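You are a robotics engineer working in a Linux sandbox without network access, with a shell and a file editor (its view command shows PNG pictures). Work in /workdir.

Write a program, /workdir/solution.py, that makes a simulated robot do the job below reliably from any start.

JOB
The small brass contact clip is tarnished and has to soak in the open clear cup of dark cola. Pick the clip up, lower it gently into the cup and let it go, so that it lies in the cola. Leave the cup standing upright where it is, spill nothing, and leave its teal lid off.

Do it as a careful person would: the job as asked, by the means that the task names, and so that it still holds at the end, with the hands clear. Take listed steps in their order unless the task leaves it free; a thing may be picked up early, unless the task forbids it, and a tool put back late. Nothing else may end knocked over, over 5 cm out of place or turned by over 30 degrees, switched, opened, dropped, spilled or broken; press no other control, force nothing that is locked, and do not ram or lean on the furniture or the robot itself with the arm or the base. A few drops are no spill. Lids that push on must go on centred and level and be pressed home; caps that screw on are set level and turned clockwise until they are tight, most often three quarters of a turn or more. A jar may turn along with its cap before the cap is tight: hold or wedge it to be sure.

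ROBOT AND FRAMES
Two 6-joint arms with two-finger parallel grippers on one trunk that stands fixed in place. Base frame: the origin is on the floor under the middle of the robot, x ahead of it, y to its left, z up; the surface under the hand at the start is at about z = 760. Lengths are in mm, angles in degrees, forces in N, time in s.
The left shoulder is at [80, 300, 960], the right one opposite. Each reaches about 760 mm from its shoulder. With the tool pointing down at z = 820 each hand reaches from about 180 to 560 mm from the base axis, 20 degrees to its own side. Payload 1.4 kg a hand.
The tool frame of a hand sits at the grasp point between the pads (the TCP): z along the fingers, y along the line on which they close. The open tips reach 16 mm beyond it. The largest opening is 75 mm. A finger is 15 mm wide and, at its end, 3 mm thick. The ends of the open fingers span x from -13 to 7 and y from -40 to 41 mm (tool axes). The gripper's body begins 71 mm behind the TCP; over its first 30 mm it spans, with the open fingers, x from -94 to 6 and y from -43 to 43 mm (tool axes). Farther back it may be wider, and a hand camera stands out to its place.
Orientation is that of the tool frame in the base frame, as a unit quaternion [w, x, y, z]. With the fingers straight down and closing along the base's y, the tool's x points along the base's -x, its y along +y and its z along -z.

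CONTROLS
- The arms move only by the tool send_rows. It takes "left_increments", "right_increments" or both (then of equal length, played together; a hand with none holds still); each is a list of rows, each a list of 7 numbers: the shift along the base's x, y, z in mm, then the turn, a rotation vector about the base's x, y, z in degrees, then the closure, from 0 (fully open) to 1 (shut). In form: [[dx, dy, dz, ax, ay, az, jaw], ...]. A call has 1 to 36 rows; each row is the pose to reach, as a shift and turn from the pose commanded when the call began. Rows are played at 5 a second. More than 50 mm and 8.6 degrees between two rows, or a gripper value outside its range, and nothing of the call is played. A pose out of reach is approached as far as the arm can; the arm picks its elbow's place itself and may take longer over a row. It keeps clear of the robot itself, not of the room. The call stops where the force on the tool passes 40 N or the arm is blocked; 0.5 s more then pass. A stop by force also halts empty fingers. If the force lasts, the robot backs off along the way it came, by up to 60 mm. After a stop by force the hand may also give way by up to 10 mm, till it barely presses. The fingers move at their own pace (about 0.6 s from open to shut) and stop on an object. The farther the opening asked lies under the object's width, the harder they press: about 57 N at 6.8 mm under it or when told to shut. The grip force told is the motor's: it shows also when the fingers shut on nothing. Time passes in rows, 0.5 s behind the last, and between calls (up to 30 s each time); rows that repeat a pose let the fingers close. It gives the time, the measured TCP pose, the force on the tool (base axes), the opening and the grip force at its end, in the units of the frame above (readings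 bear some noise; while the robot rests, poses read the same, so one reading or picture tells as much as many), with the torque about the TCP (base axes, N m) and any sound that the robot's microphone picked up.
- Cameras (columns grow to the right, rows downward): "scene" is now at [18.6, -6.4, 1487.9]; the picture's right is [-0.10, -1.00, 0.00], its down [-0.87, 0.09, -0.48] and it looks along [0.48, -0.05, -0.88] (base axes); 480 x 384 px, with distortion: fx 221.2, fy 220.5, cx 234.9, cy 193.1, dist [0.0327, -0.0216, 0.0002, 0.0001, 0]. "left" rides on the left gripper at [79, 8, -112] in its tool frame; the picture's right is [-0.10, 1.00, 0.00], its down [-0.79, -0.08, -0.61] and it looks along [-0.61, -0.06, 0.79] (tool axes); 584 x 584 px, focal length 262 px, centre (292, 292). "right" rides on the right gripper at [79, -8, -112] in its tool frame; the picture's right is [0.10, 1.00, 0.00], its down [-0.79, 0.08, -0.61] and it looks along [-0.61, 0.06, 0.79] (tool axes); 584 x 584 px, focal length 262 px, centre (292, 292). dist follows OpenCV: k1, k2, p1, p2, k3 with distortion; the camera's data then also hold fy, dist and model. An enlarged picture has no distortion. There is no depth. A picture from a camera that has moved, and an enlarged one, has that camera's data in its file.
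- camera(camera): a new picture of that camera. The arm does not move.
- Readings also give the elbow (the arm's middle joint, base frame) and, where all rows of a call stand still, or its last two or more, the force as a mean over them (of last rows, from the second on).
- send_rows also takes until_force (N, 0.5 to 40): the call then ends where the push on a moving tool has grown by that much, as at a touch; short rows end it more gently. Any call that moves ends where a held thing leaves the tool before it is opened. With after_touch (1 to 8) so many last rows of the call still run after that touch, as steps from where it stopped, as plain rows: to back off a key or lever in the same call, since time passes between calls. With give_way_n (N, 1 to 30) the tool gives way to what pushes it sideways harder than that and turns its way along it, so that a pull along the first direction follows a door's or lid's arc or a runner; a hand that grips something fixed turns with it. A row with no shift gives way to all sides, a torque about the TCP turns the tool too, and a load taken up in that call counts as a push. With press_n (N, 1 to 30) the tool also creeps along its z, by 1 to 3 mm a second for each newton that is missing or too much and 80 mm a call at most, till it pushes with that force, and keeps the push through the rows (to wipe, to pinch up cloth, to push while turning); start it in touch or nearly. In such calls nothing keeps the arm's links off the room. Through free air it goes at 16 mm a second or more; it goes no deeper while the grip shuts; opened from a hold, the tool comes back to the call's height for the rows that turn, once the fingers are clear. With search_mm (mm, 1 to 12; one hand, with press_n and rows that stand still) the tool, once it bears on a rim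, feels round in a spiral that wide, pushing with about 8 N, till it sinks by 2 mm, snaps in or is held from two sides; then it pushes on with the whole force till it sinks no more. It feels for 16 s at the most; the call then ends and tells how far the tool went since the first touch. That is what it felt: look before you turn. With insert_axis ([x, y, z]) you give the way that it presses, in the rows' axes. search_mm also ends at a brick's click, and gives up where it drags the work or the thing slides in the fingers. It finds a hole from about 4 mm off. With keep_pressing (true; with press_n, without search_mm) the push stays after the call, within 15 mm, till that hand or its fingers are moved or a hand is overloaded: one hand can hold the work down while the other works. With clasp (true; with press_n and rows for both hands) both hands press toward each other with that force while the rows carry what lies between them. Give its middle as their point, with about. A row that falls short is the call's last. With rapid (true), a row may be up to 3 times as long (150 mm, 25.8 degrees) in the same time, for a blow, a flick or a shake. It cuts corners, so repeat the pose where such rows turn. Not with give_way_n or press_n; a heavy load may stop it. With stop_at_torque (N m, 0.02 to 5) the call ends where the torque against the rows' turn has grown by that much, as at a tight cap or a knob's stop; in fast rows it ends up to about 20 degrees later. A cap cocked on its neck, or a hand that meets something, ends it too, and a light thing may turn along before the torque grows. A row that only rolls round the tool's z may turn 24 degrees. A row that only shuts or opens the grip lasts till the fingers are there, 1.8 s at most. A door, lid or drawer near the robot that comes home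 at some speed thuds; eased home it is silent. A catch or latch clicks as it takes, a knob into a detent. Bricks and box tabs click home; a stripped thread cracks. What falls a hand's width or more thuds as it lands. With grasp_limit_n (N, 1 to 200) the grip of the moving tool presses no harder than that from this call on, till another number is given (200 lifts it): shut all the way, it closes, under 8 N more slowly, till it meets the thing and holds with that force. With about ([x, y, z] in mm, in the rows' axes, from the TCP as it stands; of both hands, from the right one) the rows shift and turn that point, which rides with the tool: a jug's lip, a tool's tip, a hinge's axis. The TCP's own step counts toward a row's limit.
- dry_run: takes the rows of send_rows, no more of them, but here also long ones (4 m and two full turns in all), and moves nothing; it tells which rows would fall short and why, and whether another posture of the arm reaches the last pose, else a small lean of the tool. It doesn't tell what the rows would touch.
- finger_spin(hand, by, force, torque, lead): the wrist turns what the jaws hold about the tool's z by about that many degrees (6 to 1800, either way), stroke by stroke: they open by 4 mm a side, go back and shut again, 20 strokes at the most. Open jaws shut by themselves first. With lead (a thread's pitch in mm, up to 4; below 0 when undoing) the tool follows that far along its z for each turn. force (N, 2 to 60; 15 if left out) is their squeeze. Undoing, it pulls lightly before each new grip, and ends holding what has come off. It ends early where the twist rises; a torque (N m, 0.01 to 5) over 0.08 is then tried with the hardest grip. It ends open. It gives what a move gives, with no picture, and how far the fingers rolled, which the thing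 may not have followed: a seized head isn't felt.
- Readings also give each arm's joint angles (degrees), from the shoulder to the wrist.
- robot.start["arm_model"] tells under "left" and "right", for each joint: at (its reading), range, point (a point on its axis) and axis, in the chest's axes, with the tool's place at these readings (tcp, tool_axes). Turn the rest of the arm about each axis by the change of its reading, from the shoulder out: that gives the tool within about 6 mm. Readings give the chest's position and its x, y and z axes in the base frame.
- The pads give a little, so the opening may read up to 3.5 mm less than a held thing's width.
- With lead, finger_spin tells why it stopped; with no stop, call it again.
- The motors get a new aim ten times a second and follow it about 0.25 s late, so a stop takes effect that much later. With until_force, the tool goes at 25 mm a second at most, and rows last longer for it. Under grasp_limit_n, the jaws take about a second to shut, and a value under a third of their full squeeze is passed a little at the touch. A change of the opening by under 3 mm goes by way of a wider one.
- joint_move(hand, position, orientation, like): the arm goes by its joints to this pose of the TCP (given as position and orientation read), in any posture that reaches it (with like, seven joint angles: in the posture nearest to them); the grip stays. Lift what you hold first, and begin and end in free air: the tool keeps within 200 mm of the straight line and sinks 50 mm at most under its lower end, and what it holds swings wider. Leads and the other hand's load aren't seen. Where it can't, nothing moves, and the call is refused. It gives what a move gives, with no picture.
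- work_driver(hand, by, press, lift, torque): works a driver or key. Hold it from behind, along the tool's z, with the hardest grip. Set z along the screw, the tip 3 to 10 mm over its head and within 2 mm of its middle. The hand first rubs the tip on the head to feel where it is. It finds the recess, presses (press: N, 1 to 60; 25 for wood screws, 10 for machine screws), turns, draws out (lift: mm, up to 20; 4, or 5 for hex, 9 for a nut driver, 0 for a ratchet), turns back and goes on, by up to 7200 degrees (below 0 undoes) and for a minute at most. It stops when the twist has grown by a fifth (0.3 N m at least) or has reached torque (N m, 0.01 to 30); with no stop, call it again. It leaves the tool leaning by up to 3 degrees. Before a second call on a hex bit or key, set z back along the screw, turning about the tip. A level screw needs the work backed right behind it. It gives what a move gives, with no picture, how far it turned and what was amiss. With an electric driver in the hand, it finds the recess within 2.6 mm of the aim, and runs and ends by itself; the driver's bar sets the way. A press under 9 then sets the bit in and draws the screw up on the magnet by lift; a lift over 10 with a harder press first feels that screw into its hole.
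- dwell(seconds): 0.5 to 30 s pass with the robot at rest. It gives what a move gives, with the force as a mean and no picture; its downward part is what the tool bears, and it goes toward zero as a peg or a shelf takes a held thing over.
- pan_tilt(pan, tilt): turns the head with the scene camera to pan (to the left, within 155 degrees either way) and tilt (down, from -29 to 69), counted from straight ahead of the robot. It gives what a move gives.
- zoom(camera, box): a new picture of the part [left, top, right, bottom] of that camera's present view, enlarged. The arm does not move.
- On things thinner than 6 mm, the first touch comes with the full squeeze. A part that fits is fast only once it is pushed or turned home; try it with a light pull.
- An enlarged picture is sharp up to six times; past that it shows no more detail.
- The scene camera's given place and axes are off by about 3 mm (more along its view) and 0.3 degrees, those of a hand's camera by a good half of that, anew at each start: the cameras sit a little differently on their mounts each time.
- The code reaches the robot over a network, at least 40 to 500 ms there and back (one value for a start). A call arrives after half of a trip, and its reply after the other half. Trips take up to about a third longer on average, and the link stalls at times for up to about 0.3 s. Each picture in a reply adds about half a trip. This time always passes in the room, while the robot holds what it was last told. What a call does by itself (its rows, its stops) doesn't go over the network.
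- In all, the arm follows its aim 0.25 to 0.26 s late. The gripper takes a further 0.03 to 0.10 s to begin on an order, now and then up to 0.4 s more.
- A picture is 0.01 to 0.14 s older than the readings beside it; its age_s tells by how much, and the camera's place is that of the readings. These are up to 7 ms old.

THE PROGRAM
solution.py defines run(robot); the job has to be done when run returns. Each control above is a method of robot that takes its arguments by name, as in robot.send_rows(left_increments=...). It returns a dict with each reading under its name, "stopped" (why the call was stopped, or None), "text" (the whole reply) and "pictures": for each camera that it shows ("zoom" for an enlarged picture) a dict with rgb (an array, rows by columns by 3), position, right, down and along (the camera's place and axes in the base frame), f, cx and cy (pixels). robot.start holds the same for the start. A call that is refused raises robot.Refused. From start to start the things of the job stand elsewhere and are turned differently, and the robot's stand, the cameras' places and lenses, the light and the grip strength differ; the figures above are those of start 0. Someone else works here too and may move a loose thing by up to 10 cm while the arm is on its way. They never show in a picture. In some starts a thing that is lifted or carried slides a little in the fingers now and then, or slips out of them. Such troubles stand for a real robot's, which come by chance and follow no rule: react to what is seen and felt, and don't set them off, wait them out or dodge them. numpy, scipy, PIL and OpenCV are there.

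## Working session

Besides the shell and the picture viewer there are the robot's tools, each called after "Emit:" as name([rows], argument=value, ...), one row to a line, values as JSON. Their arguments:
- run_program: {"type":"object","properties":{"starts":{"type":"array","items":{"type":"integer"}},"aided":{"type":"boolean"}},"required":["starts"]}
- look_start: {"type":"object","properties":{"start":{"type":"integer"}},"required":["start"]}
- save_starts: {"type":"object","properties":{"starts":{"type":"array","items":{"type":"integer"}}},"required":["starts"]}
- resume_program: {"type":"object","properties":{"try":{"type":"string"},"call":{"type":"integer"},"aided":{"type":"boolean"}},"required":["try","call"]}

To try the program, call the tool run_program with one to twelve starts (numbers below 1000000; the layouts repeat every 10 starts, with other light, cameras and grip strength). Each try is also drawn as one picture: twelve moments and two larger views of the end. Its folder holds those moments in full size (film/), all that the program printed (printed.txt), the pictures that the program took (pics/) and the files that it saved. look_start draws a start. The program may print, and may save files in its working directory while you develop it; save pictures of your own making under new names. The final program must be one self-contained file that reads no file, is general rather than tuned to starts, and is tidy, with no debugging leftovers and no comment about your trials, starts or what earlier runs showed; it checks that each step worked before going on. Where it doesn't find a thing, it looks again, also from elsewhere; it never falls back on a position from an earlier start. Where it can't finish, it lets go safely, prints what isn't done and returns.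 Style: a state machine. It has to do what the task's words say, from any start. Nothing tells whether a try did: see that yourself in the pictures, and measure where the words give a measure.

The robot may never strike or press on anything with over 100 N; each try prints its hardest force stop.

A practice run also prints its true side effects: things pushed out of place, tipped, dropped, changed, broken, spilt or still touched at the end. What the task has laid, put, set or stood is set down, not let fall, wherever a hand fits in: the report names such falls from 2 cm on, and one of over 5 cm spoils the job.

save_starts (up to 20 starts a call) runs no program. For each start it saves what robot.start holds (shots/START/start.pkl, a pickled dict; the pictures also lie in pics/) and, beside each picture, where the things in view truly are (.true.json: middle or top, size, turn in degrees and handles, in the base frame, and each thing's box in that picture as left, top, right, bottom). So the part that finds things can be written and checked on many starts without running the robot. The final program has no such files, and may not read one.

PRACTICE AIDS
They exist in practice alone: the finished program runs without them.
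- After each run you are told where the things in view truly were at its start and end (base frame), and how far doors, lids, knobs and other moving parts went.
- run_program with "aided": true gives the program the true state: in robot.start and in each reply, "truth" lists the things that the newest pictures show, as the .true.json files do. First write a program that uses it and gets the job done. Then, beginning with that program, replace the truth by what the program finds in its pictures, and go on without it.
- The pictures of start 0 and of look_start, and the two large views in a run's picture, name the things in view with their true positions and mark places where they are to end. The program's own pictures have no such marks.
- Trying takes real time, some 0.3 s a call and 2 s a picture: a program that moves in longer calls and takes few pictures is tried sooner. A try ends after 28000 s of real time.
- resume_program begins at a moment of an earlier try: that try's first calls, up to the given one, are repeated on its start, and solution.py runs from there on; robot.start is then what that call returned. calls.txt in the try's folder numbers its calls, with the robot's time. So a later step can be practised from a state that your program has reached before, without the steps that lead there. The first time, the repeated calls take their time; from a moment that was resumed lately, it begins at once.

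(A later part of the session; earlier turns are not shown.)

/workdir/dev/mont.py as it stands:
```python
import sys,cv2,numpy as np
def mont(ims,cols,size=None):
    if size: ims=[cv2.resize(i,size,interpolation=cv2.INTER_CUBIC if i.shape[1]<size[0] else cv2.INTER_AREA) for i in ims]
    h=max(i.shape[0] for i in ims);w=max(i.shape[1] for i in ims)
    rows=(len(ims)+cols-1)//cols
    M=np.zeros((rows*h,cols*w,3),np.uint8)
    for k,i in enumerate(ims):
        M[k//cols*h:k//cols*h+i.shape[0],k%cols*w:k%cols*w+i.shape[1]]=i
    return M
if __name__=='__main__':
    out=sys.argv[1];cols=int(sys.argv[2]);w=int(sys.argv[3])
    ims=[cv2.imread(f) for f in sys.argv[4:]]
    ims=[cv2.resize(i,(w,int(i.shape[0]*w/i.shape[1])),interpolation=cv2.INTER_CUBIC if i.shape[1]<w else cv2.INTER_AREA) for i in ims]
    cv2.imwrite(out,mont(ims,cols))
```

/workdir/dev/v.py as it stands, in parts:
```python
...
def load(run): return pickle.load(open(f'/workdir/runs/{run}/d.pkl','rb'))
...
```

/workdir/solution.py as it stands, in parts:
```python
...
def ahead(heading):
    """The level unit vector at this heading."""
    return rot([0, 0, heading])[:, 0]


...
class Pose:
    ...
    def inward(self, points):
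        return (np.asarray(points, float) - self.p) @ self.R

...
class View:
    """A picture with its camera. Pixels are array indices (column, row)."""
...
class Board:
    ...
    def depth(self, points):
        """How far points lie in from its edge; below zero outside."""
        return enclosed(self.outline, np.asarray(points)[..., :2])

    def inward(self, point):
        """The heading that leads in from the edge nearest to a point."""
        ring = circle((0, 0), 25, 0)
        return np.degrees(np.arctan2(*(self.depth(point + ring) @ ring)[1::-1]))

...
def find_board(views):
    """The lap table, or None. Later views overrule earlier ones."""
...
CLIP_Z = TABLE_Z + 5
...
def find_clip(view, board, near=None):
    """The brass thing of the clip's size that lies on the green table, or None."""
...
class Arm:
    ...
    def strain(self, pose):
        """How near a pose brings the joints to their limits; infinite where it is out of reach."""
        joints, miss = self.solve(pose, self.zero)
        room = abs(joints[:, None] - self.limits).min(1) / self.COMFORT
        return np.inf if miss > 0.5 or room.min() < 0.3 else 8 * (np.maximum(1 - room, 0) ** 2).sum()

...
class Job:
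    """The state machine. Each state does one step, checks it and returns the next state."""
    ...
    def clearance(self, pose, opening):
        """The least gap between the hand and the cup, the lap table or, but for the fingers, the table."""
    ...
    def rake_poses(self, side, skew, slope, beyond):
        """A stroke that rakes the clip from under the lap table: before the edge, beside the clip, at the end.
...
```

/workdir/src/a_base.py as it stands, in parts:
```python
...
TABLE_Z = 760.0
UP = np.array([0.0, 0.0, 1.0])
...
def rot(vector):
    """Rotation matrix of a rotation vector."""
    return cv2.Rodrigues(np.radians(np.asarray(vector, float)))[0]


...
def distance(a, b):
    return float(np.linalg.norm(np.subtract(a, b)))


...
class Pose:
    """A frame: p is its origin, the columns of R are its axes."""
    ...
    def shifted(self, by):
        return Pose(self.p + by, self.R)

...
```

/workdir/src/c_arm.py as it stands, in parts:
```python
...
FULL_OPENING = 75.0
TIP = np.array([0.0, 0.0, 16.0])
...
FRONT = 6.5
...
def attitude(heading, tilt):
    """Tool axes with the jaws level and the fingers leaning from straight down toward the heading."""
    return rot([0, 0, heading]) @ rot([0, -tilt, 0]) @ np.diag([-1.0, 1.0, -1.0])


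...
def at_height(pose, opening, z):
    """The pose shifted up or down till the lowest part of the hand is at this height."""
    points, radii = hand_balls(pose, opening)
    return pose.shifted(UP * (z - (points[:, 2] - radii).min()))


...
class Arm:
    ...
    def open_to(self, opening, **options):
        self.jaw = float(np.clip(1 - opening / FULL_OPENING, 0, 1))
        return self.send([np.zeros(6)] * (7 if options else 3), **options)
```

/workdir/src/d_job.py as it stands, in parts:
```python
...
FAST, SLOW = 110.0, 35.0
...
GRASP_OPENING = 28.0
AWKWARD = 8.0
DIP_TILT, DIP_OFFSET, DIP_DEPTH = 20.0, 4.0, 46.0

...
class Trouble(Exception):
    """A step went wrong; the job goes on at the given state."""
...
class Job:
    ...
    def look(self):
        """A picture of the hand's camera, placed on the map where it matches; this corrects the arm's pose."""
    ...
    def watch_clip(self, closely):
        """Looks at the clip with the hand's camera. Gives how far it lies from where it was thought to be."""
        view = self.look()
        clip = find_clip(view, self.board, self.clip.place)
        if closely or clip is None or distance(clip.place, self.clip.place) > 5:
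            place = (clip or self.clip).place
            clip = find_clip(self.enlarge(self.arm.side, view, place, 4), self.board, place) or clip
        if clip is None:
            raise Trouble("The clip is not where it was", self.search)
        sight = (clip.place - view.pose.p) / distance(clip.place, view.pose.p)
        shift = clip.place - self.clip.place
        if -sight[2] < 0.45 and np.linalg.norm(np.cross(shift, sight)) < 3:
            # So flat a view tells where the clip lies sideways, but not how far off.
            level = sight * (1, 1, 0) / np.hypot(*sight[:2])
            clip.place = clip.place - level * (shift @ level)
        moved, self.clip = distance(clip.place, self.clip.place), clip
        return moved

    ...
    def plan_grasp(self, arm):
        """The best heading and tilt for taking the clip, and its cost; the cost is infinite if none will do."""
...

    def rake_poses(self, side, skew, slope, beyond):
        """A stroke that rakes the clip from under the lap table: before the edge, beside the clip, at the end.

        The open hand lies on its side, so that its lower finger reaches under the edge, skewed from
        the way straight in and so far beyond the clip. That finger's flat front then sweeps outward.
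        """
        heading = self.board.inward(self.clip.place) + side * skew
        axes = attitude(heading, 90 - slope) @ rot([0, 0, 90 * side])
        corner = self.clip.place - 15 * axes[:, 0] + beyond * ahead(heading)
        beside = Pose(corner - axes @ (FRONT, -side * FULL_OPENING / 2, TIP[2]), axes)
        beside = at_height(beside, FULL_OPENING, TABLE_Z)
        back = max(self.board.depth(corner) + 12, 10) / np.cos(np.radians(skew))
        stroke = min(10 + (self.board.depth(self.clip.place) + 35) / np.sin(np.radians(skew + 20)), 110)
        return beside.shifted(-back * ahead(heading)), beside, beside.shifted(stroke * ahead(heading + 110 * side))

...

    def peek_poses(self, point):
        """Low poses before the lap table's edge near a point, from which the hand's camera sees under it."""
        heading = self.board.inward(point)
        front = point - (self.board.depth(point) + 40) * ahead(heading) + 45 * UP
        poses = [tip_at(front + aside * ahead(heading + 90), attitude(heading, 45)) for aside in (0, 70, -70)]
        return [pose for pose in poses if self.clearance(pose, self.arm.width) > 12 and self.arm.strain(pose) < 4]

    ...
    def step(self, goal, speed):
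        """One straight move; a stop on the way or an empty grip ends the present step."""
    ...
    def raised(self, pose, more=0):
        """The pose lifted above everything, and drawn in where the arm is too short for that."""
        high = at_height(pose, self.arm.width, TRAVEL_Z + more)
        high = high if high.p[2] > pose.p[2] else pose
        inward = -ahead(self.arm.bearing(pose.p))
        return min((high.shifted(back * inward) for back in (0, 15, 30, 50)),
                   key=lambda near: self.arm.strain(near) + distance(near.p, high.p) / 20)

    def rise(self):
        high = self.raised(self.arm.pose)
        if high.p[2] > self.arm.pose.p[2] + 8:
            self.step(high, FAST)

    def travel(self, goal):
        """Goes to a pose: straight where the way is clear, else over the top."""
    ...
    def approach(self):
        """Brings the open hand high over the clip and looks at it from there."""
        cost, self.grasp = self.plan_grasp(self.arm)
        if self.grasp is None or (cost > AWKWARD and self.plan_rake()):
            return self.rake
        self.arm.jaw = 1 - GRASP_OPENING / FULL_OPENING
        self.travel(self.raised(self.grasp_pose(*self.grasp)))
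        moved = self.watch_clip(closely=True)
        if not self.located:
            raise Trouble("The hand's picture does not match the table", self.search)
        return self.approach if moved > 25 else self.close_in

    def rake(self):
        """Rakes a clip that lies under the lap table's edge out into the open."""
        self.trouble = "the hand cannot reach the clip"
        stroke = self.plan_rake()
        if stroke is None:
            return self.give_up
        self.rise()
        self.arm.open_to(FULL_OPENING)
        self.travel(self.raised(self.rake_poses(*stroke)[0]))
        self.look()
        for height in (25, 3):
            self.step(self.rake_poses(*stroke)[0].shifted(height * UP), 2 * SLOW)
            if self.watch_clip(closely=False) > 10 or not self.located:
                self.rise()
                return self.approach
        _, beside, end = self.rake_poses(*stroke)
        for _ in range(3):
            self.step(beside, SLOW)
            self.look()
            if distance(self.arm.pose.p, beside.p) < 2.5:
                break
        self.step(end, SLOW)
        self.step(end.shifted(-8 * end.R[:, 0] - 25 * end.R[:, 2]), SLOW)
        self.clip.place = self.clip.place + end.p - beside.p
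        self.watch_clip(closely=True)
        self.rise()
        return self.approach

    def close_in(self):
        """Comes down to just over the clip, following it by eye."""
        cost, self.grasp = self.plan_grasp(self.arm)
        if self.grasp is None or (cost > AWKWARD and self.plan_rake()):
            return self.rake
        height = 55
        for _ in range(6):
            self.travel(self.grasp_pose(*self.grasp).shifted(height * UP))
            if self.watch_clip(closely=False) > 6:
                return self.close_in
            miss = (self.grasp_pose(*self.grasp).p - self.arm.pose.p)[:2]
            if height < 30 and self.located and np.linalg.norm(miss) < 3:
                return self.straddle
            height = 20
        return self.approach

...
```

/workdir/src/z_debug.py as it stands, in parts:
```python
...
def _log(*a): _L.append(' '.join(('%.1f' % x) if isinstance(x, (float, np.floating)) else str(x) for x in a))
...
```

```bash
cd /workdir && cat src/c_arm.py src/z_debug.py dev/build.sh dev/setup_under.py dev/show.py dev/sum.py dev/mc.py
```

```text
# ------------------------------------------------------------------------------------ the hand

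FULL_OPENING = 75.0
TIP = np.array([0.0, 0.0, 16.0])
PADS = np.array([0.0, 0.0, 12.0])
FRONT = 6.5
BODY_BALLS = np.array(
    [(x, y, z, 6) for x in np.linspace(-88, 2, 6) for y in np.linspace(-48, 48, 7) for z in (-62, -80, -98)]
    + [(-44, 0, -125, 38), (-55, 0, -160, 50), (-55, 0, -200, 50), (-44, 0, -240, 45)]
    + [(79, 8, -116, 22), (79, -8, -116, 22), (52, 0, -130, 20), (20, 0, -135, 20)], float)


def attitude(heading, tilt):
    """Tool axes with the jaws level and the fingers leaning from straight down toward the heading."""
    return rot([0, 0, heading]) @ rot([0, -tilt, 0]) @ np.diag([-1.0, 1.0, -1.0])


def tip_at(point, axes):
    return Pose(point - axes @ TIP, axes)


def finger_points(opening):
    """Points on both fingers, in the tool frame."""
    z = np.arange(15.5, -55, -2.5)
    back = np.interp(z, [-54, -48, -42, -32, -17, 3, 16], [-94, -76, -63, -50, -36, -16, -5.5])
    thick = np.interp(z, [-50, -10, 16], [23.5, 7, 2.2])
    return np.vstack([np.column_stack([FRONT + share * (back - FRONT), side * (opening / 2 + out * thick), z])
                      for share, out in ((0, 0), (0, 1), (0.5, 0), (0.5, 1), (1, 0), (1, 0.7)) for side in (-1, 1)])


def hand_balls(pose, opening):
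    """Middles and radii of balls that outline the whole hand at a pose; those of the fingers have no radius."""
    balls = np.vstack([np.pad(finger_points(opening), ((0, 0), (0, 1))), BODY_BALLS])
    return pose.outward(balls[:, :3]), balls[:, 3]


def at_height(pose, opening, z):
    """The pose shifted up or down till the lowest part of the hand is at this height."""
    points, radii = hand_balls(pose, opening)
    return pose.shifted(UP * (z - (points[:, 2] - radii).min()))


def finger_outline(view, tool, opening, image):
    """The edges of both fingers as the hand's camera sees them."""
    parts = []
    for side in (-1, 1):
        inside = view.project(tool.outward([0, side * (opening / 2 + 3), -8]))
        for first, last in (((6.5, 2.4, 13), (6.5, 6.25, -8)), ((6.5, 7.65, -14), (6.5, 20.3, -44)),
                            ((-8.3, 0.6, 13), (-34.2, 1.7, -15)), ((6.5, 0.6, 13.6), (6.5, 1.8, 13.6))):
            line = np.linspace(first, last, 12 if distance(first, last) > 5 else 4) + (0, opening / 2, 0)
            pixels = view.project(tool.outward(line * (1, side, 1)))
            parts.append((image, pixels, normals_of(pixels, inside)))
    return parts


def calibrate_mount(view, tool, opening):
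    """The camera's pose in the tool frame, corrected by where it sees the fingers."""
    bright = view.rgb.max(2)
    spots = [(0, side * (opening / 2 + 3), z) for side in (-1, 1) for z in range(-25, 0, 4)]
    dark = 1.1 * np.median(sample(bright, view.project(tool.outward(spots))[None]))
    image = ramp(bright, dark, dark + 35)
    shift, quality = fit_outline(view, lambda x: finger_outline(view, tool.shifted(-tool.R @ x), opening, image),
                                 np.zeros(3), (8, 4, 2, 2), 0.05)
    calibrate_mount.dbg = (shift, quality)  #DBG
    return (tool.inverse() * view.pose).shifted(shift if quality > 0.5 and np.linalg.norm(shift) < 7 else 0)


class Arm:
    """One arm: its kinematics, its readings and what is known of their error."""

    PLAY = np.array([0.22, 0.8, 0.25, 0.2, 0.35, 0.3])
    COMFORT = np.array([10, 10, 35, 12, 15, 12])

    def __init__(self, robot, side):
        self.robot, self.side = robot, side
        model = robot.start["arm_model"][side]
        self.moving = np.ptp(model["range"], axis=1) > 0
        self.zero, self.limits, axes, points = (np.array(model[key], float)[self.moving]
                                                for key in ("at", "range", "axis", "point"))
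        chest = Pose(robot.start["chest position"], np.transpose(robot.start["chest axes"]))
        self.points = chest.outward(points)
        self.axes = axes / np.linalg.norm(axes, axis=1, keepdims=True) @ chest.R.T
        self.tool = chest * Pose(model["tcp"], Rotation.from_matrix(np.transpose(model["tool_axes"])).as_matrix())
        self.shift, self.twist = np.zeros(3), np.eye(3)
        self.play, self.jaw = np.zeros(6), 0.0
        self.take(robot.start)
        self.home = self.read
        view = View(robot.start["pictures"][side])
        self.stated_mount = self.read.inverse() * view.pose
        self.mount = calibrate_mount(view, self.read, self.width)

    def take(self, reply):
        quaternion = np.roll(reply[self.side + "_orientation"], -1)
        self.read = Pose(reply[self.side + "_position"], Rotation.from_quat(quaternion).as_matrix())
        self.joints = np.array(reply[self.side + "_joint angles"], float)[self.moving]
        self.width = reply[self.side + "_width"]

    @property
    def pose(self):
        """Where the tool truly is, as far as is known."""
        return Pose(self.read.p + self.shift, self.read.R @ self.twist)

    @property
    def tip(self):
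        return self.pose.outward(TIP)

    def learn(self, pose):
        self.shift, self.twist = pose.p - self.read.p, self.read.R.T @ pose.R

    def bearing(self, point):
        """The heading from the shoulder to a point."""
        return np.degrees(np.arctan2(*(point[:2] - self.points[0, :2])[::-1]))

    def forward(self, joints):
        """The tool's pose at these joint angles, and its Jacobian."""
        frame, axes, points = Pose(np.zeros(3), np.eye(3)), [], []
        for axis, point, angle in zip(self.axes, self.points, joints - self.zero):
            axes.append(frame.R @ axis)
            points.append(frame.outward(point))
            turn = rot(axis * angle)
            frame = frame * Pose(point - turn @ point, turn)
        tool = frame * self.tool
        return tool, np.vstack([np.cross(axes, tool.p - points).T, 200 * np.transpose(axes)])

    def solve(self, pose, joints):
        """The joint angles, near the given ones, that come closest to a true pose, and the miss."""
        goal = Pose(pose.p - self.shift, pose.R @ self.twist.T)
        for _ in range(30):
            tool, jacobian = self.forward(joints)
            error = np.r_[goal.p - tool.p, 200 * cv2.Rodrigues(goal.R @ tool.R.T)[0].ravel()]
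            if np.linalg.norm(error) < 0.03:
                break
            step = np.linalg.solve(jacobian.T @ jacobian + 100 * np.eye(6), jacobian.T @ error)
            joints = np.clip(joints + np.degrees(step) * min(1, 0.4 / abs(step).max()), *self.limits.T)
        return joints, np.linalg.norm(error)

    def strain(self, pose):
        """How near a pose brings the joints to their limits; infinite where it is out of reach."""
        joints, miss = self.solve(pose, self.zero)
        room = abs(joints[:, None] - self.limits).min(1) / self.COMFORT
        return np.inf if miss > 0.5 or room.min() < 0.3 else 8 * (np.maximum(1 - room, 0) ** 2).sum()

    def send(self, rows, **options):
        """Plays rows of shift and turn. Gives the reason for a stop, or None."""
        for first in range(0, len(rows), 36):
            origin = rows[first - 1] if first else np.zeros(6)
            part = [[*map(float, row[:3] - origin[:3]), *map(float, rotvec(rot(row[3:]) @ rot(-origin[3:]))), self.jaw]
                    for row in rows[first:first + 36]]
            reply = self.robot.send_rows(**{self.side + "_increments": part}, **options)
            self.take(reply)
            if reply["stopped"]:
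                self.play = np.zeros(6)
                return reply["stopped"]
        return None

    def move(self, goal, speed):
        """Goes smoothly and straight to a true pose, at a mean speed in mm/s, and comes to rest.

        Friction keeps each joint behind its aim, so the aim leads by that play in the way it turns.
        """
        start = self.pose
        span = max(distance(start.p, goal.p), 5 * np.linalg.norm(start.turn_to(goal)))
        shares = (1 - np.cos(np.linspace(0, np.pi, 3 + int(5 * span / speed))[1:])) / 2
        joints = self.solve(start, self.joints)[0]
        origin = self.forward(joints + self.play * self.PLAY)[0]
        rows = []
        for share in shares:
            before, joints = joints, self.solve(start.towards(goal, share), joints)[0]
            self.play = np.clip(self.play + (joints - before) / 0.08, -1, 1)
            aim = self.forward(joints + self.play * self.PLAY)[0]
            rows.append(np.r_[aim.p - origin.p, origin.turn_to(aim)])
        return self.send(rows + rows[-1:])

    def open_to(self, opening, **options):
        self.jaw = float(np.clip(1 - opening / FULL_OPENING, 0, 1))
        return self.send([np.zeros(6)] * (7 if options else 3), **options)


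# debug
import pickle, time, traceback
np.set_printoptions(precision=1, suppress=True, linewidth=200)
_L = []
_V = []
def _log(*a): _L.append(' '.join(('%.1f' % x) if isinstance(x, (float, np.floating)) else str(x) for x in a))
def _wrap(cls, name, after=None, before=None):
    f = getattr(cls, name)
    def g(self, *a, **k):
        if before: before(self, *a, **k)
        r = f(self, *a, **k)
        if after: after(self, r, *a, **k)
        return r
    g.__name__ = name
    setattr(cls, name, g)
for _n in 'survey search choose_arm approach close_in straddle grip carry lower release withdraw check give_up rake reseat'.split():
    if hasattr(Job, _n): _wrap(Job, _n, before=lambda s, _n=_n: _log('==', _n, s.grasp and np.array(s.grasp)))
def _take(s, r, reply): s.t = reply['time']; s.F = np.array(reply[s.side + '_wrist_force']); s.G = reply[s.side + '_grasp_force']
_wrap(Arm, 'take', _take)
_wrap(Arm, 'move', lambda s, r, goal, speed: _log('  move t', s.t, 'tip', goal.outward(TIP), 'err', s.tip - goal.outward(TIP), np.linalg.norm(s.pose.turn_to(goal)), 'w', s.width, 'F', s.F, r or ''))
_wrap(Arm, 'open_to', lambda s, r, o, **k: _log('  jaw', float(o), '->', s.width, 'G', s.G, r or ''))
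def _look(s, v):
    _V.append(dict(rgb=v.rgb, cam=(v.pose.p, v.pose.R), tool=(s.arm.pose.p, s.arm.pose.R), f=v.focal, c=v.centre, w=s.arm.width, line=len(_L), cup=s.cup, clip=s.clip and s.clip.place))
    _log('  look', len(_V) - 1, s.located and s.map.dbg[0], 'shift', s.arm.shift, rotvec(s.arm.twist), 'tip', s.arm.tip)
_wrap(Job, 'look', _look)
_wrap(Job, 'watch_clip', lambda s, r, **k: _log('    clip', s.clip.place[:2], s.clip.yaw, 'fit', s.clip.misfit, 'moved', r))
_wrap(Job, 'watch_cup', lambda s, r, v: _log('    cup', s.cup, 'q', 100 * find_cup.dbg[-1][2], 'moved', r))
_wrap(Job, 'brass_in_fingers', lambda s, r, v: _log('    brass', float(r)))
_wrap(Job, 'plan_rake', lambda s, r: _log('    rakeplan', r, 'depth', float(s.board.depth(s.clip.place))))
_wrap(Job, 'spot', lambda s, r, t: _log('    spot cup', s.cup, 'clip', s.clip and (s.clip.place[:2], s.clip.yaw)))
_wrap(Arm, '__init__', lambda s, r, *a: _log('mount', s.side, calibrate_mount.dbg[0], 100 * calibrate_mount.dbg[1]))
def setup(job): return job.survey
def run(robot):
    job = None
    try:
        job = Job(robot); job.run(setup(job))
    except Exception:
        _log(traceback.format_exc()); raise
    finally:
        open('log.txt', 'w').write('\n'.join(_L) + '\n')
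        pickle.dump(dict(views=_V, board=job and job.board and job.board.outline, grey=job and job.map.grey), open('views.pkl', 'wb'))
#!/bin/bash
cd /workdir
if [ "$1" = final ]; then cat src/[a-d]_*.py | grep -v '#DBG' > solution.py; else cat src/[a-d]_*.py src/z_debug.py > solution.py; fi
python3 -c "import ast;ast.parse(open('solution.py').read())" && wc -l solution.py
import copy,random
def setup(J):
    state=J.survey
    while state!=J.grip:
        try: state=state()
        except Trouble as t: state=t.state
    J.grip();a=J.arm;old=copy.copy(J.clip)
    layout=min(SPOTS,key=lambda k:distance(k,J.cup));spot,depth=SPOTS[layout]
    p=np.array([*spot,CLIP_Z]);h=J.board.inward(p);p=p-(J.board.depth(p)+30)*ahead(h)
    J.clip.place=p;g=(h+random.uniform(-20,40),30)
    J.travel(J.grasp_pose(*g).shifted(20*UP));J.look();J.step(J.grasp_pose(*g),SLOW);J.held_width=None;a.open_to(28);J.rise();J.watch_clip(closely=True)
    a.open_to(75);p=J.clip.place;side=1
    ax=attitude(h,69)@rot([0,0,90*side]);P=at_height(Pose(p-16*ahead(h)-ax@(0.5,-side*37.5,16),ax),75,TABLE_Z)
    J.travel(P.shifted(25*UP));J.look();J.step(P,SLOW);J.look();J.step(P,SLOW)
    J.step(P.shifted((9+30+depth)*ahead(h)),20);J.look();J.step(P,SLOW);J.rise()
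    a.open_to(28);J.clip=old;J.clip.place=p-15*ahead(h)+25*ahead(h+90);J.grasp=J.plan_grasp(a)[1]
    J.travel(J.raised(J.grasp_pose(*J.grasp)));J.look()
    _L.clear();_log('pushed to depth',depth);print('pushed to',depth)
    return J.close_in
import sys,pickle,cv2,numpy as np
sys.path.insert(0,'dev')
from mont import mont
exec(open('src/a_base.py').read());exec(open('src/b_things.py').read());exec(open('src/c_arm.py').read())
def getview(v):
    V=View.__new__(View);V.rgb=v['rgb'];V.pose=V.stated=Pose(*v['cam']);V.focal=v['f'];V.centre=v['c'];V.radial=np.zeros(2);V.size=np.array(V.rgb.shape[1::-1]);return V
if __name__=='__main__':
    half=int(sys.argv[1]);cols=int(sys.argv[2]);ims=[]
    for a in sys.argv[3:]:
        run,idx=a.split(':');D=pickle.load(open(f'runs/{run}/views.pkl','rb'))
        for i in idx.split(','):
            v=D['views'][int(i)];V=getview(v);T=Pose(*v['tool']);u=V.project(T.outward(PADS));k=180/half
            x0,y0=u-half
            im=cv2.warpAffine(v['rgb'][...,::-1].copy(),np.array([[k,0,-x0*k],[0,k,-y0*k]]),(360,360),flags=cv2.INTER_CUBIC)
            im=(255*(im/255.)**.75).astype(np.uint8)
            if T.p[2]>790 and v['cup'] is not None:
                for p in V.project(circle(v['cup'],RIM_INSIDE,RIM_Z)): cv2.circle(im,tuple(((p-[x0,y0])*k).round().astype(int)),1,(0,0,255),-1)
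            im=im[::-1,::-1].copy()
            cv2.putText(im,f'{run[4:]}:{i}',(3,14),0,.5,(0,255,255));ims.append(im)
    cv2.imwrite('dev/m1.png',mont(ims,cols))
import sys,glob,re
for d in sorted(glob.glob(f'runs/{sys.argv[1]}_*'),key=lambda x:int(x.split('start')[1])):
    L=open(d+'/log.txt').read().split('\n');o=[]
    for l in L:
        if l.startswith('=='): o.append(l.split()[1][:6]+(l[l.index('['):].replace('.','').replace('  ',' ') if l.split()[1]=='grip' else ''))
        elif 'jaw' in l: o.append('w'+l.split()[3])
        elif 'brass' in l: o.append('b%d'%float(l.split()[1]))
        elif 'moved' in l:
            m=l.split()[-1]
            if m=='None' or float(m)>2: o.append('<%s %s>'%(l.split()[0],m))
        elif l.startswith('  look') and l.split()[2]=='False': o.append('NOLOC')
        elif l.startswith('  move') and not l.rstrip().endswith(']'): o.append('STOP:'+l[l.rindex(']')+2:][:40])
        elif 'Error' in l: o.append(l)
    ws=[float(re.search(r' w (\S+)',l).group(1)) for l in L if l.startswith('  move')]
    n=[int(l.split()[2]) for l in L if l.startswith('  look') and l.split()[2]!='False']
    print(d[9:],' '.join(o),'| looks',len(n),'min',min(n,default=0))
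import pickle,time,types,sys
from multiprocessing import Pool
exec(open('solution.py').read())
cv2.setNumThreads(1)
def one(s):
    st=pickle.load(open(f'shots/{s}/start.pkl','rb'))
    J=Job(types.SimpleNamespace(start=st))
    D=pickle.load(open(f'dev/d{s}.pkl','rb'))
    J.board=find_board([View(d['pic']) for d in D if d['tag'] in('scene','tile')])
    J.cup=np.array(D[0]['truth']['drinking cup']['centre'][:2])
    J.clip=find_clip([View(d['pic']) for d in D if d['tag']=='zclip'][0],J.board)
    p0=J.clip.place.copy();rng=np.random.default_rng(s);out=[];n=0;tm=0
    while n<int(sys.argv[1]):
        p=p0+rng.uniform(50,100)*ahead(rng.uniform(0,360));yaw=rng.uniform(0,360)
        if J.board.depth(p)<-165 or distance(p[:2],J.cup)<48: continue
        if (np.linalg.norm(p[:2]-J.board.hinges,axis=1)<42).any() and J.board.depth(p)>10: continue
        n+=1;J.clip.place=p;J.clip.yaw=yaw;J.clip.corners=Clip._laid((0,0,0),yaw)
        t=time.time();c,g=J.plan_grasp(J.arm)
        tag='d%.0f c%.0f'%(J.board.depth(p),distance(p[:2],J.cup))
        if g is None:
            r=J.plan_rake() if J.board.depth(p)>-25 else None
            out.append('%s %s'%(tag,'rake%s'%(str(r).replace(' ','')) if r else 'NONE %s'%p[:2].round()))
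        elif c>7: out.append('%s cost%.0f %s'%(tag,c,np.round(g)))
        tm=max(tm,time.time()-t)
    return '%d (%.1fs): '%(s,tm)+'; '.join(out)
if __name__=='__main__':
    for r in Pool(2).map(one,range(10)): print(r)
```

```bash
cd /workdir && cat runs/013_start117/log.txt; ls runs/013_start117 runs/013_start110
```

```text
pushed to depth 22
== close_in [26. 20.]
  move t 75.0 tip [561.1 170.  817.3] err [-1.2  0.7 -3.5] 0.6 w 28.3 F [ 1.6 -0.9  0.9] 
  look 12 80 shift [ 1.8  1.4 -5.2] [-5.   0.9 -0.2] tip [560.1 169.8 811.9]
== search [26. 20.]
  move t 77.2 tip [560.1 169.8 884.8] err [2.2 1.  8.7] 1.2 w 28.3 F [-3.   0.8 -1. ] 
  look 13 94 shift [ 1.7  0.8 -6.6] [-5.2  0.9 -0.2] tip [562.  170.  892.1]
  move t 80.6 tip [398.7 300.5 882.6] err [-0.6 -0.5 -3. ] 0.1 w 28.3 F [0.8 0.3 0.7] 
    spot cup [361.9  61.5] clip None
  move t 85.5 tip [565.4 164.  887.2] err [-1.5  0.2 -4.7] 0.7 w 28.3 F [-4.6  1.3 -0.2] 
  look 14 75 shift [  3.9   0.4 -12.6] [-1.1  5.1 -3.4] tip [563.9 163.7 875.6]
  move t 87.7 tip [565.4 164.  810. ] err [1.3 0.  3.8] 0.5 w 28.3 F [-0.9 -0.6  1.9] 
  look 15 88 shift [  5.    0.2 -13.5] [-1.   5.  -3.4] tip [567.3 163.8 812.7]
  move t 90.0 tip [614.9 213.4 887.2] err [ 1.9 -0.9 -2.9] 0.3 w 28.3 F [-7.7 -1.1 -0.4] 
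  look 16 71 shift [  3.4  -5.5 -13.8] [-0.5  5.  -3.5] tip [614.6 207.2 884.1]
  move t 92.1 tip [614.9 213.4 810. ] err [ 2.2 -0.5  2.2] 0.3 w 28.3 F [ 0.1 -1.5  2.2] 
  look 17 93 shift [  3.6  -5.7 -13.2] [-0.3  4.9 -3.5] tip [616.9 213.2 812.9]
== choose_arm [26. 20.]
== approach [26. 20.]
== rake None
    rakeplan (-1, 15, 21, 7) depth 20.4
  move t 95.1 tip [616.9 213.2 887.3] err [-2.1  0.2 -3.9] 0.3 w 28.3 F [-2.4 -0.3 -3.6] 
  jaw 75.0 -> 74.9 G 0.0 
  move t 101.7 tip [595.6 133.8 919.9] err [0.6 0.4 2.8] 0.2 w 74.9 F [ 0.4  0.3 -1.1] 
  look 18 41 shift [ 17.3  -6.7 -16.2] [-4.7 -1.1 -4.9] tip [610.7 135.2 918.3]
  move t 105.8 tip [595.6 133.8 822. ] err [-0.  -1.3  0.4] 0.5 w 74.9 F [-5.3 -0.6  2.9] 
  look 19 36 shift [ 17.5  -9.8 -13.3] [-3.9 -1.1 -5.1] tip [595.9 129.4 825.6]
    clip [589.9 101.9] 228 fit 0.9 moved 0.9
  move t 110.8 tip [596.1 134.3 800. ] err [-0.6  1.3 -0.8] 0.3 w 74.9 F [-4.2 -0.7  2.5] 
  look 20 40 shift [ 17.3 -11.1 -12.9] [-3.9 -0.9 -5.2] tip [595.  135.1 799.5]
    clip [590. 102.] 228 fit 0.5 moved 0.1
  move t 113.7 tip [618.8  95.  797. ] err [ 0.2 -2.1  2.1] 0.4 w 74.9 F [-3.3  0.5  2.3] 
  look 21 False shift [ 17.3 -11.1 -12.9] [-3.9 -0.9 -5.2] tip [619.   92.7 799. ]
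  move t 119.2 tip [618.8  95.  797. ] err [1.4 1.3 1.2] 0.4 w 74.8 F [-3.1  0.1  2.9] 
  look 22 False shift [ 17.3 -11.1 -12.9] [-3.9 -0.9 -5.2] tip [619.7  97.  798.2]
  move t 124.1 tip [512.5  76.3 797. ] err [4.9 0.5 2.8] 0.9 w 74.9 F [ 4.   0.  -2.7] 
  move t 125.9 tip [507.7 100.5 805.9] err [-5.5 -1.6 -3.5] 1.0 w 74.9 F [ 1.4 -0.8 -3.1] 
  look 23 67 shift [ 17.4  -8.6 -13.8] [-4.  -1.1 -4.9] tip [502.2 101.9 801.1]
== search None
  move t 128.6 tip [502.2 101.9 919.7] err [-0.3 -0.2  0.6] 0.3 w 74.9 F [ 1.   0.1 -4.4] 
  look 24 63 shift [ 16.5  -8.3 -15.3] [-4.  -1.2 -4.9] tip [500.9 102.7 918.4]
  move t 133.3 tip [398.7 300.5 882.7] err [ 1.4 -2.3  1.5] 0.6 w 74.9 F [3.3 0.3 0.9] 
    spot cup [361.9  61.5] clip None
  move t 138.2 tip [533.6 132.2 887.2] err [-4.   1.4 -7. ] 1.3 w 74.9 F [-3.6  1.1  0.3] 
  look 25 84 shift [  4.1   2.4 -12.2] [-1.1  5.2 -3. ] tip [515.3 145.2 882.3]
  move t 140.7 tip [533.6 132.2 810. ] err [ 4.5 -0.6  4.6] 1.0 w 74.9 F [-0.5  1.4  2.6] 
  look 26 83 shift [  6.1   1.6 -13.7] [-1.4  5.  -3. ] tip [539.7 131.4 813. ]
== choose_arm None
== approach None
== rake None
    rakeplan (-1, 15, 21, 11) depth 14.2
  move t 143.5 tip [539.7 131.4 887.7] err [-1.5 -0.9 -1.1] 0.6 w 74.9 F [-0.4 -0.1 -2.8] 
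  jaw 75.0 -> 74.9 G 0.1 
  move t 149.7 tip [584.  122.3 919.9] err [1.1 0.8 0.8] 0.7 w 74.9 F [-0.1  0.7  1.7] 
  look 27 36 shift [ 16.1  -8.9 -15.4] [-4.5 -1.1 -4.5] tip [596.3 114.4 917.7]
  move t 152.4 tip [584.  122.3 822. ] err [-1.8  0.  -2.9] 0.3 w 74.9 F [-4.4 -1.8  3. ] 
  look 28 42 shift [ 17.3  -9.5 -13.4] [-3.9 -1.3 -5. ] tip [583.7 121.9 821.3]
    clip [580.2  92.5] 244 fit 0.4 moved 6.9
  move t 157.7 tip [586.4 124.7 800. ] err [-0.7 -1.1  1.5] 0.5 w 74.9 F [-4.5 -1.3  2.6] 
  look 29 39 shift [ 17.4 -10.4 -12.8] [-3.9 -1.1 -5.1] tip [585.6 123.4 801.8]
    clip [580.3  92.6] 240 fit 1.0 moved 0.1
  move t 160.4 tip [611.1  82.2 797. ] err [ 1.9 -0.3  1.9] 0.9 w 74.9 F [-10.3   4.1   6.5] 
  look 30 False shift [ 17.4 -10.4 -12.8] [-3.9 -1.1 -5.1] tip [613.   82.8 798.5]
  move t 165.3 tip [505.2  63.6 797. ] err [ 4.  -0.4  3.1] 0.6 w 74.9 F [ 2.2  0.2 -1.9] 
  move t 167.1 tip [500.5  87.8 805.9] err [-1.5 -0.8 -2.7] 0.4 w 74.9 F [ 3.1 -0.9 -3.5] 
  look 31 63 shift [ 17.7  -8.3 -14.2] [-4.1 -1.2 -4.8] tip [499.   90.  801.3]
== search None
  move t 170.8 tip [499.   90.  919.8] err [-1.3  1.   0.6] 0.5 w 74.9 F [ 1.3  0.  -2.6] 
  look 32 57 shift [ 16.9  -8.  -15.7] [-4.1 -1.2 -4.8] tip [496.9  92.1 918.7]
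  move t 175.6 tip [398.7 300.5 882.7] err [ 0.  -4.7  1.1] 0.4 w 74.9 F [ 3.5  0.4 -0.5] 
    spot cup [361.9  61.5] clip None
  move t 180.5 tip [524.4 123.  887.2] err [-1.   1.9 -1.3] 0.4 w 74.9 F [-2.3 -0.1  1.7] 
  look 33 75 shift [  4.4   2.6 -12.5] [-1.1  5.2 -3. ] tip [509.1 136.3 888.2]
  move t 182.8 tip [524.4 123.  810. ] err [ 1.8  0.1 -0.6] 0.1 w 74.9 F [0.  0.4 0.7] 
  look 34 90 shift [  6.1   2.3 -14. ] [-1.5  5.  -2.9] tip [527.4 123.  807.8]
== choose_arm None
== approach None
== rake None
    rakeplan None depth 13.4
== give_up None
  move t 185.7 tip [527.4 123.  887.5] err [ 0.  -1.4 -0.1] 0.5 w 74.9 F [ 0.8  0.3 -2.9] 
  move t 189.7 tip [398.7 300.5 882.7] err [-0.9  1.1 -1.2] 0.6 w 74.9 F [-4.8  0.  -0.7] 
runs/013_start110:
calls.txt
film
film.png
log.txt
pics
printed.txt
solution.py
views.pkl

runs/013_start117:
calls.txt
film
film.png
log.txt
pics
printed.txt
solution.py
views.pkl
```

```bash
cd /workdir && python3 dev/show.py 110 4 013_start110:31,32,33,34,38,39,40,45,49,50,54,62
```

```text
(no output)
```

View /workdir/dev/m1.png

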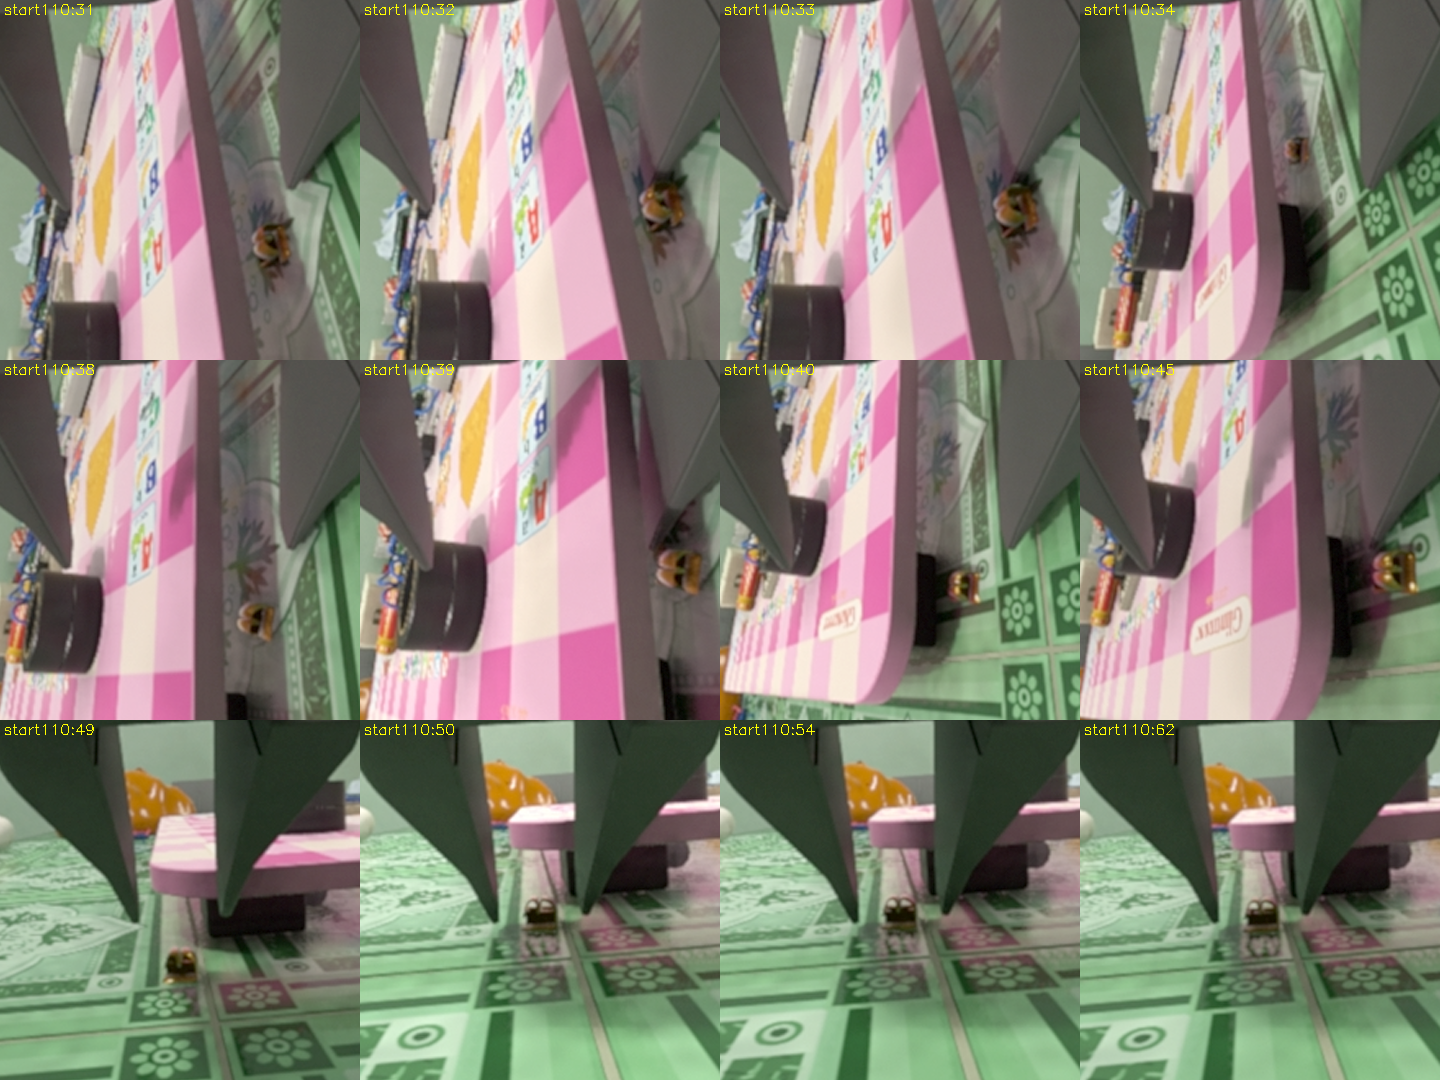

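```bash
cd /workdir && dev/build.sh final && cat > dev/rk.py <<'EOF'
import pickle,time,types,sys
exec(open('solution.py').read())
np.set_printoptions(precision=1,suppress=True,linewidth=200)
def job(s):
    st=pickle.load(open(f'shots/{s}/start.pkl','rb'))
    J=Job(types.SimpleNamespace(start=st))
    D=pickle.load(open(f'dev/d{s}.pkl','rb'))
    J.board=find_board([View(d['pic']) for d in D if d['tag'] in('scene','tile')])
    J.cup=np.array(D[0]['truth']['drinking cup']['centre'][:2])
    J.clip=find_clip([View(d['pic']) for d in D if d['tag']=='zclip'][0],J.board)
    return J
if __name__=='__main__':
  for s,spot in((0,(611,160)),(7,(570,120)),(4,(690,240))):
    J=job(s);print(s,J.arm.limits.T,J.board.hinges.round(),J.board.depth(J.clip.place))
    for depth in(0,15,30):
        p=np.array([*spot,CLIP_Z]);h=J.board.inward(p);p=p+(depth-J.board.depth(p))*ahead(h);J.clip.place=p
        for side in(-1,1):
            o=[]
            for skew in(15,30,45,60,75):
                q=[]
                for slope in(21,25,32,40):
                    P=J.rake_poses(side,skew,slope,11)[1]
                    q.append('%.0f/%.0f'%(J.clearance(P,75),J.arm.strain(P)))
                o.append('%d: %s'%(skew,' '.join(q)))
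            print(' d',depth,'side',side,' | '.join(o))
EOF
python3 dev/rk.py
```

```text
1127 solution.py
0 [[-148.  -88.    2.  -88.    2. -118.]
 [ 173.  118.  175.   88.  178.  118.]] [[ 456.  -60.]
 [ 885. -486.]
 [1133. -236.]
 [ 704.  190.]] -50.32909853994761
 d 0 side -1 15: 12/0 10/0 5/0 1/0 | 30: 0/inf -3/inf -5/inf -5/inf | 45: -13/inf -13/inf -12/inf -12/inf | 60: -27/inf -24/inf -18/inf -13/inf | 75: -31/inf -27/inf -19/inf -12/inf
 d 0 side 1 15: -20/0 -13/0 4/0 1/0 | 30: -30/0 -18/0 -8/0 -5/0 | 45: -22/0 -9/0 -8/0 -5/0 | 60: -9/0 -9/0 -8/0 -5/0 | 75: -13/0 -14/0 -15/0 -15/0
 d 15 side -1 15: 4/0 2/0 -3/0 -5/0 | 30: -10/inf -10/inf -12/inf -10/inf | 45: -24/inf -24/inf -20/inf -15/inf | 60: -23/inf -23/inf -20/inf -13/inf | 75: -23/inf -23/inf -19/inf -12/inf
 d 15 side 1 15: -18/0 -9/0 -3/0 -5/0 | 30: -24/0 -11/0 -8/0 -5/0 | 45: -15/0 -9/0 -8/0 -5/0 | 60: -9/0 -9/0 -9/0 -9/0 | 75: -20/0 -22/0 -19/0 -21/0
 d 30 side -1 15: -8/0 -8/0 -10/0 -10/2 | 30: -21/inf -21/inf -21/inf -17/inf | 45: -27/inf -24/inf -20/inf -15/inf | 60: -29/inf -28/inf -21/inf -14/inf | 75: -22/inf -17/inf -10/inf -8/inf
 d 30 side 1 15: -18/0 -6/0 -6/0 -10/0 | 30: -24/0 -10/0 -8/0 -10/0 | 45: -9/0 -9/0 -8/0 -7/0 | 60: -19/0 -21/0 -18/0 -20/0 | 75: -20/0 -22/0 -23/0 -21/inf
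7 [[-148.  -88.    2.  -88.    2. -118.]
 [ 173.  118.  175.   88.  178.  118.]] [[ 453.  -69.]
 [ 881. -497.]
 [1128. -250.]
 [ 700.  178.]] -45.86779874477173
 d 0 side -1 15: 12/0 10/0 5/0 1/0 | 30: -7/0 -5/0 -8/0 -5/0 | 45: -23/inf -20/inf -13/inf -6/inf | 60: -18/inf -16/inf -8/inf -5/inf | 75: -13/inf -13/inf -15/inf -15/inf
 d 0 side 1 15: -8/0 -2/0 5/0 1/0 | 30: -26/0 -15/0 -8/0 -5/0 | 45: -24/0 -10/0 -8/0 -5/0 | 60: -9/0 -9/0 -8/0 -5/0 | 75: -13/0 -14/0 -15/0 -15/0
 d 15 side -1 15: 5/0 1/0 -3/0 -5/0 | 30: -9/0 -6/0 -8/0 -5/3 | 45: -24/inf -20/inf -13/inf -6/inf | 60: -15/inf -9/inf -8/inf -8/inf | 75: -16/inf -20/inf -18/inf -20/inf
 d 15 side 1 15: -7/0 -1/0 -3/0 -5/0 | 30: -24/0 -11/0 -8/0 -5/0 | 45: -19/0 -9/0 -8/0 -5/0 | 60: -9/0 -9/0 -9/0 -9/0 | 75: -20/0 -22/0 -19/0 -21/0
 d 30 side -1 15: -6/0 -5/0 -5/0 -10/0 | 30: -19/0 -19/0 -13/1 -10/inf | 45: -22/inf -17/inf -11/inf -7/inf | 60: -15/inf -9/inf -8/inf -8/inf | 75: -20/inf -22/inf -18/inf -20/inf
 d 30 side 1 15: -9/0 -5/0 -6/0 -10/0 | 30: -23/0 -9/0 -8/0 -10/0 | 45: -10/0 -9/0 -8/0 -7/0 | 60: -19/0 -21/0 -18/0 -20/0 | 75: -20/0 -22/0 -23/0 -21/1
4 [[-148.  -88.    2.  -88.    2. -118.]
 [ 173.  118.  175.   88.  178.  118.]] [[ 529.    5.]
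 [ 956. -417.]
 [1199. -172.]
 [ 771.  250.]] -55.86183380139909
 d 0 side -1 15: 6/inf 6/inf 5/inf 1/inf | 30: -1/inf -2/inf -5/inf -5/inf | 45: -12/inf -12/inf -14/inf -15/inf | 60: -26/inf -25/inf -22/inf -19/inf | 75: -22/inf -22/inf -20/inf -16/inf
 d 0 side 1 15: 12/0 10/0 6/0 1/0 | 30: -15/0 -5/0 -7/0 -5/0 | 45: -14/0 -9/0 -8/0 -5/0 | 60: -9/0 -9/0 -8/0 -5/0 | 75: -12/0 -13/0 -15/0 -14/inf
 d 15 side -1 15: -6/inf -6/inf -7/inf -8/inf | 30: -15/inf -15/inf -16/inf -18/inf | 45: -25/inf -25/inf -23/inf -21/inf | 60: -27/inf -25/inf -21/inf -18/inf | 75: -30/inf -28/inf -23/inf -17/inf
 d 15 side 1 15: 5/0 2/0 -3/0 -5/0 | 30: -12/0 -6/0 -8/0 -5/0 | 45: -9/0 -9/0 -8/0 -5/0 | 60: -9/0 -9/0 -8/0 -8/0 | 75: -20/0 -22/0 -19/inf -21/inf
 d 30 side -1 15: -17/inf -18/inf -19/inf -20/inf | 30: -26/inf -27/inf -25/inf -22/inf | 45: -28/inf -26/inf -23/inf -20/inf | 60: -30/inf -28/inf -23/inf -18/inf | 75: -22/inf -19/inf -19/inf -15/inf
 d 30 side 1 15: -5/0 -5/0 -5/0 -10/0 | 30: -8/0 -9/0 -8/0 -10/0 | 45: -9/0 -9/0 -8/0 -6/0 | 60: -18/0 -19/0 -18/0 -20/inf | 75: -20/inf -22/inf -23/inf -21/inf
```

```bash
cd /workdir && python3 - <<'EOF'
import re
s=open('src/d_job.py').read()
a=s.index('    def rake_poses(self');b=s.index('    def peek_poses(self')
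s=s[:a]+'''    def rake_stroke(self, side, skew, slope):
        """The poses of a stroke that rakes the clip toward the lap table's edge, and where it leaves the clip.

        The open hand lies on its side, so that its lower finger reaches under the edge and past the
        clip. The finger's flat front pushes the clip square ahead and turns outward as it gains room.
        """
        inward = self.board.inward(self.clip.place)
        place, pushed, poses = self.clip.place, self.clip.place, []
        while len(poses) < 9 and self.board.depth(pushed) > -30:
            heading = inward + side * (skew - 0.6 * self.board.depth(place))
            axes = attitude(heading, 90 - slope) @ rot([0, 0, 90 * side])
            corner = place - (8 if poses else 15) * axes[:, 0] + 12 * ahead(heading)
            pose = Pose(corner - axes @ (FRONT, -side * FULL_OPENING / 2, TIP[2]), axes)
            pose = at_height(pose, FULL_OPENING, TABLE_Z)
            new = [pose] if poses else [pose.shifted(-max(self.board.depth(corner) + 12, 10) * ahead(heading)), pose]
            if any(self.clearance(pose, FULL_OPENING) < 0.5 or self.arm.strain(pose) > 6 for pose in new):
                break
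            poses, pushed, place = poses + new, place, place + 20 * axes[:, 0]
        return poses, pushed

    def plan_rake(self):
        """The stroke that brings the clip out farthest with the most room, or None."""
        if not self.board:
            return None
        strokes = [self.rake_stroke(side, skew, slope)
                   for side in (-1, 1) for skew in (27, 23, 19, 15) for slope in (21, 25, 30)]
        strokes = [stroke for stroke in strokes if self.board.depth(stroke[1]) < self.board.depth(self.clip.place) - 4]

        def cost(stroke):
            gap = min(self.clearance(pose, FULL_OPENING) for pose in stroke[0])
            return max(self.board.depth(stroke[1]), -30) - 3 * min(gap, 5) + len(stroke[0])

        return min(strokes, key=cost, default=None)

'''+s[b:]
a=s.index('    def rake(self)');b=s.index('    def close_in(self')
s=s[:a]+'''    def rake(self):
        """Rakes a clip that lies under the lap table's edge out into the open."""
        stroke, planned = self.plan_rake(), self.clip.place
        if stroke is None:
            raise Trouble("The hand cannot reach the clip", self.give_up)
        (front, beside, *sweep), pushed = stroke
        self.rise()
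        self.arm.open_to(FULL_OPENING)
        self.travel(self.raised(front))
        self.look()
        for height in (25, 3):
            self.step(front.shifted(height * UP), 2 * SLOW)
            self.watch_clip(closely=False)
            if distance(self.clip.place, planned) > 5 or not self.located:
                return self.approach
        shift = self.clip.place - planned
        for _ in range(3):
            self.step(beside.shifted(shift), SLOW)
            self.look()
            if distance(self.arm.pose.p, beside.p + shift) < 2.5:
                break
        for pose in sweep:
            self.step(pose.shifted(shift), SLOW)
        self.step(pose.shifted(shift - 8 * pose.R[:, 0] - 25 * pose.R[:, 2]), SLOW)
        self.clip.place = pushed + shift
        self.watch_clip(closely=True)
        return self.approach

'''+s[b:]
s=s.replace('''        cost, self.grasp = self.plan_grasp(self.arm)
        if self.grasp is None or (cost > AWKWARD and self.plan_rake()):
''','''        _, self.grasp = self.plan_grasp(self.arm)
        if self.grasp is None:
''').replace('AWKWARD = 8.0\n','')
s=s.replace('''        shift = clip.place - self.clip.place
        if -sight[2] < 0.45 and np.linalg.norm(np.cross(shift, sight)) < 3:
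            # So flat a view tells where the clip lies sideways, but not how far off.
            level = sight * (1, 1, 0) / np.hypot(*sight[:2])
            clip.place = clip.place - level * (shift @ level)
''','''        if -sight[2] < 0.4:
            # So flat a view tells where the clip lies sideways, but not how far off.
            level = sight * (1, 1, 0) / np.hypot(*sight[:2])
            clip.place = clip.place - level * ((clip.place - self.clip.place) @ level)
''')
open('src/d_job.py','w').write(s)
z=open('src/z_debug.py').read()
z=z.replace("_log('    rakeplan', r, 'depth', float(s.board.depth(s.clip.place)))","_log('    rakeplan', r and (len(r[0]), r[1][:2], round(float(s.board.depth(r[1])))), 'depth', float(s.board.depth(s.clip.place)))")
open('src/z_debug.py','w').write(z)
m=open('dev/mc.py').read()
m=m.replace("'rake%s'%(str(r).replace(' ',''))","'rake%d>%.0f'%(len(r[0]),J.board.depth(r[1]))").replace("elif c>7","elif c>12")
open('dev/mc.py','w').write(m)
EOF
dev/build.sh final; time python3 dev/mc.py 40
```

```text
1129 solution.py
0 (0.3s): d-3 c227 rake6>-41; d-1 c191 rake6>-37; d40 c240 NONE [637. 133.]; d-6 c315 rake4>-38; d8 c245 rake7>-29; d24 c263 NONE [656. 174.]; d2 c234 rake7>-33; d12 c251 rake3>7; d4 c268 NONE [655. 200.]; d-5 c196 rake5>-33; d-4 c273 rake5>-32; d2 c236 rake7>-39
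1 (0.3s): d-4 c240 rake5>-31; d-6 c244 rake5>-34
2 (0.1s): d-94 c48 NONE [432. 113.]; d-105 c49 NONE [427. 124.]
3 (0.1s): 
4 (1.1s): d20 c276 NONE [719. 234.]; d6 c226 NONE [673. 209.]; d0 c288 rake5>-27; d-6 c263 rake5>-33; d-1 c288 rake5>-30; d9 c291 NONE [728. 258.]; d13 c273 NONE [715. 240.]
5 (0.3s): d-1 c213 NONE [627. 183.]; d-0 c243 NONE [652. 207.]
6 (0.6s): 
7 (0.5s): d34 c252 rake7>18; d2 c210 rake6>-31; d10 c275 rake9>-32; d15 c277 rake9>-32; d1 c268 rake6>-33; d29 c229 rake6>10; d30 c238 rake6>20; d9 c264 rake8>-39; d37 c276 NONE [630. 119.]; d6 c227 rake7>-33; d1 c251 rake6>-33
8 (0.8s): d-103 c61 cost12 [-80.  50.]
9 (0.1s): 
real	0m22.546s
user	0m39.071s
sys	0m0.819s
```

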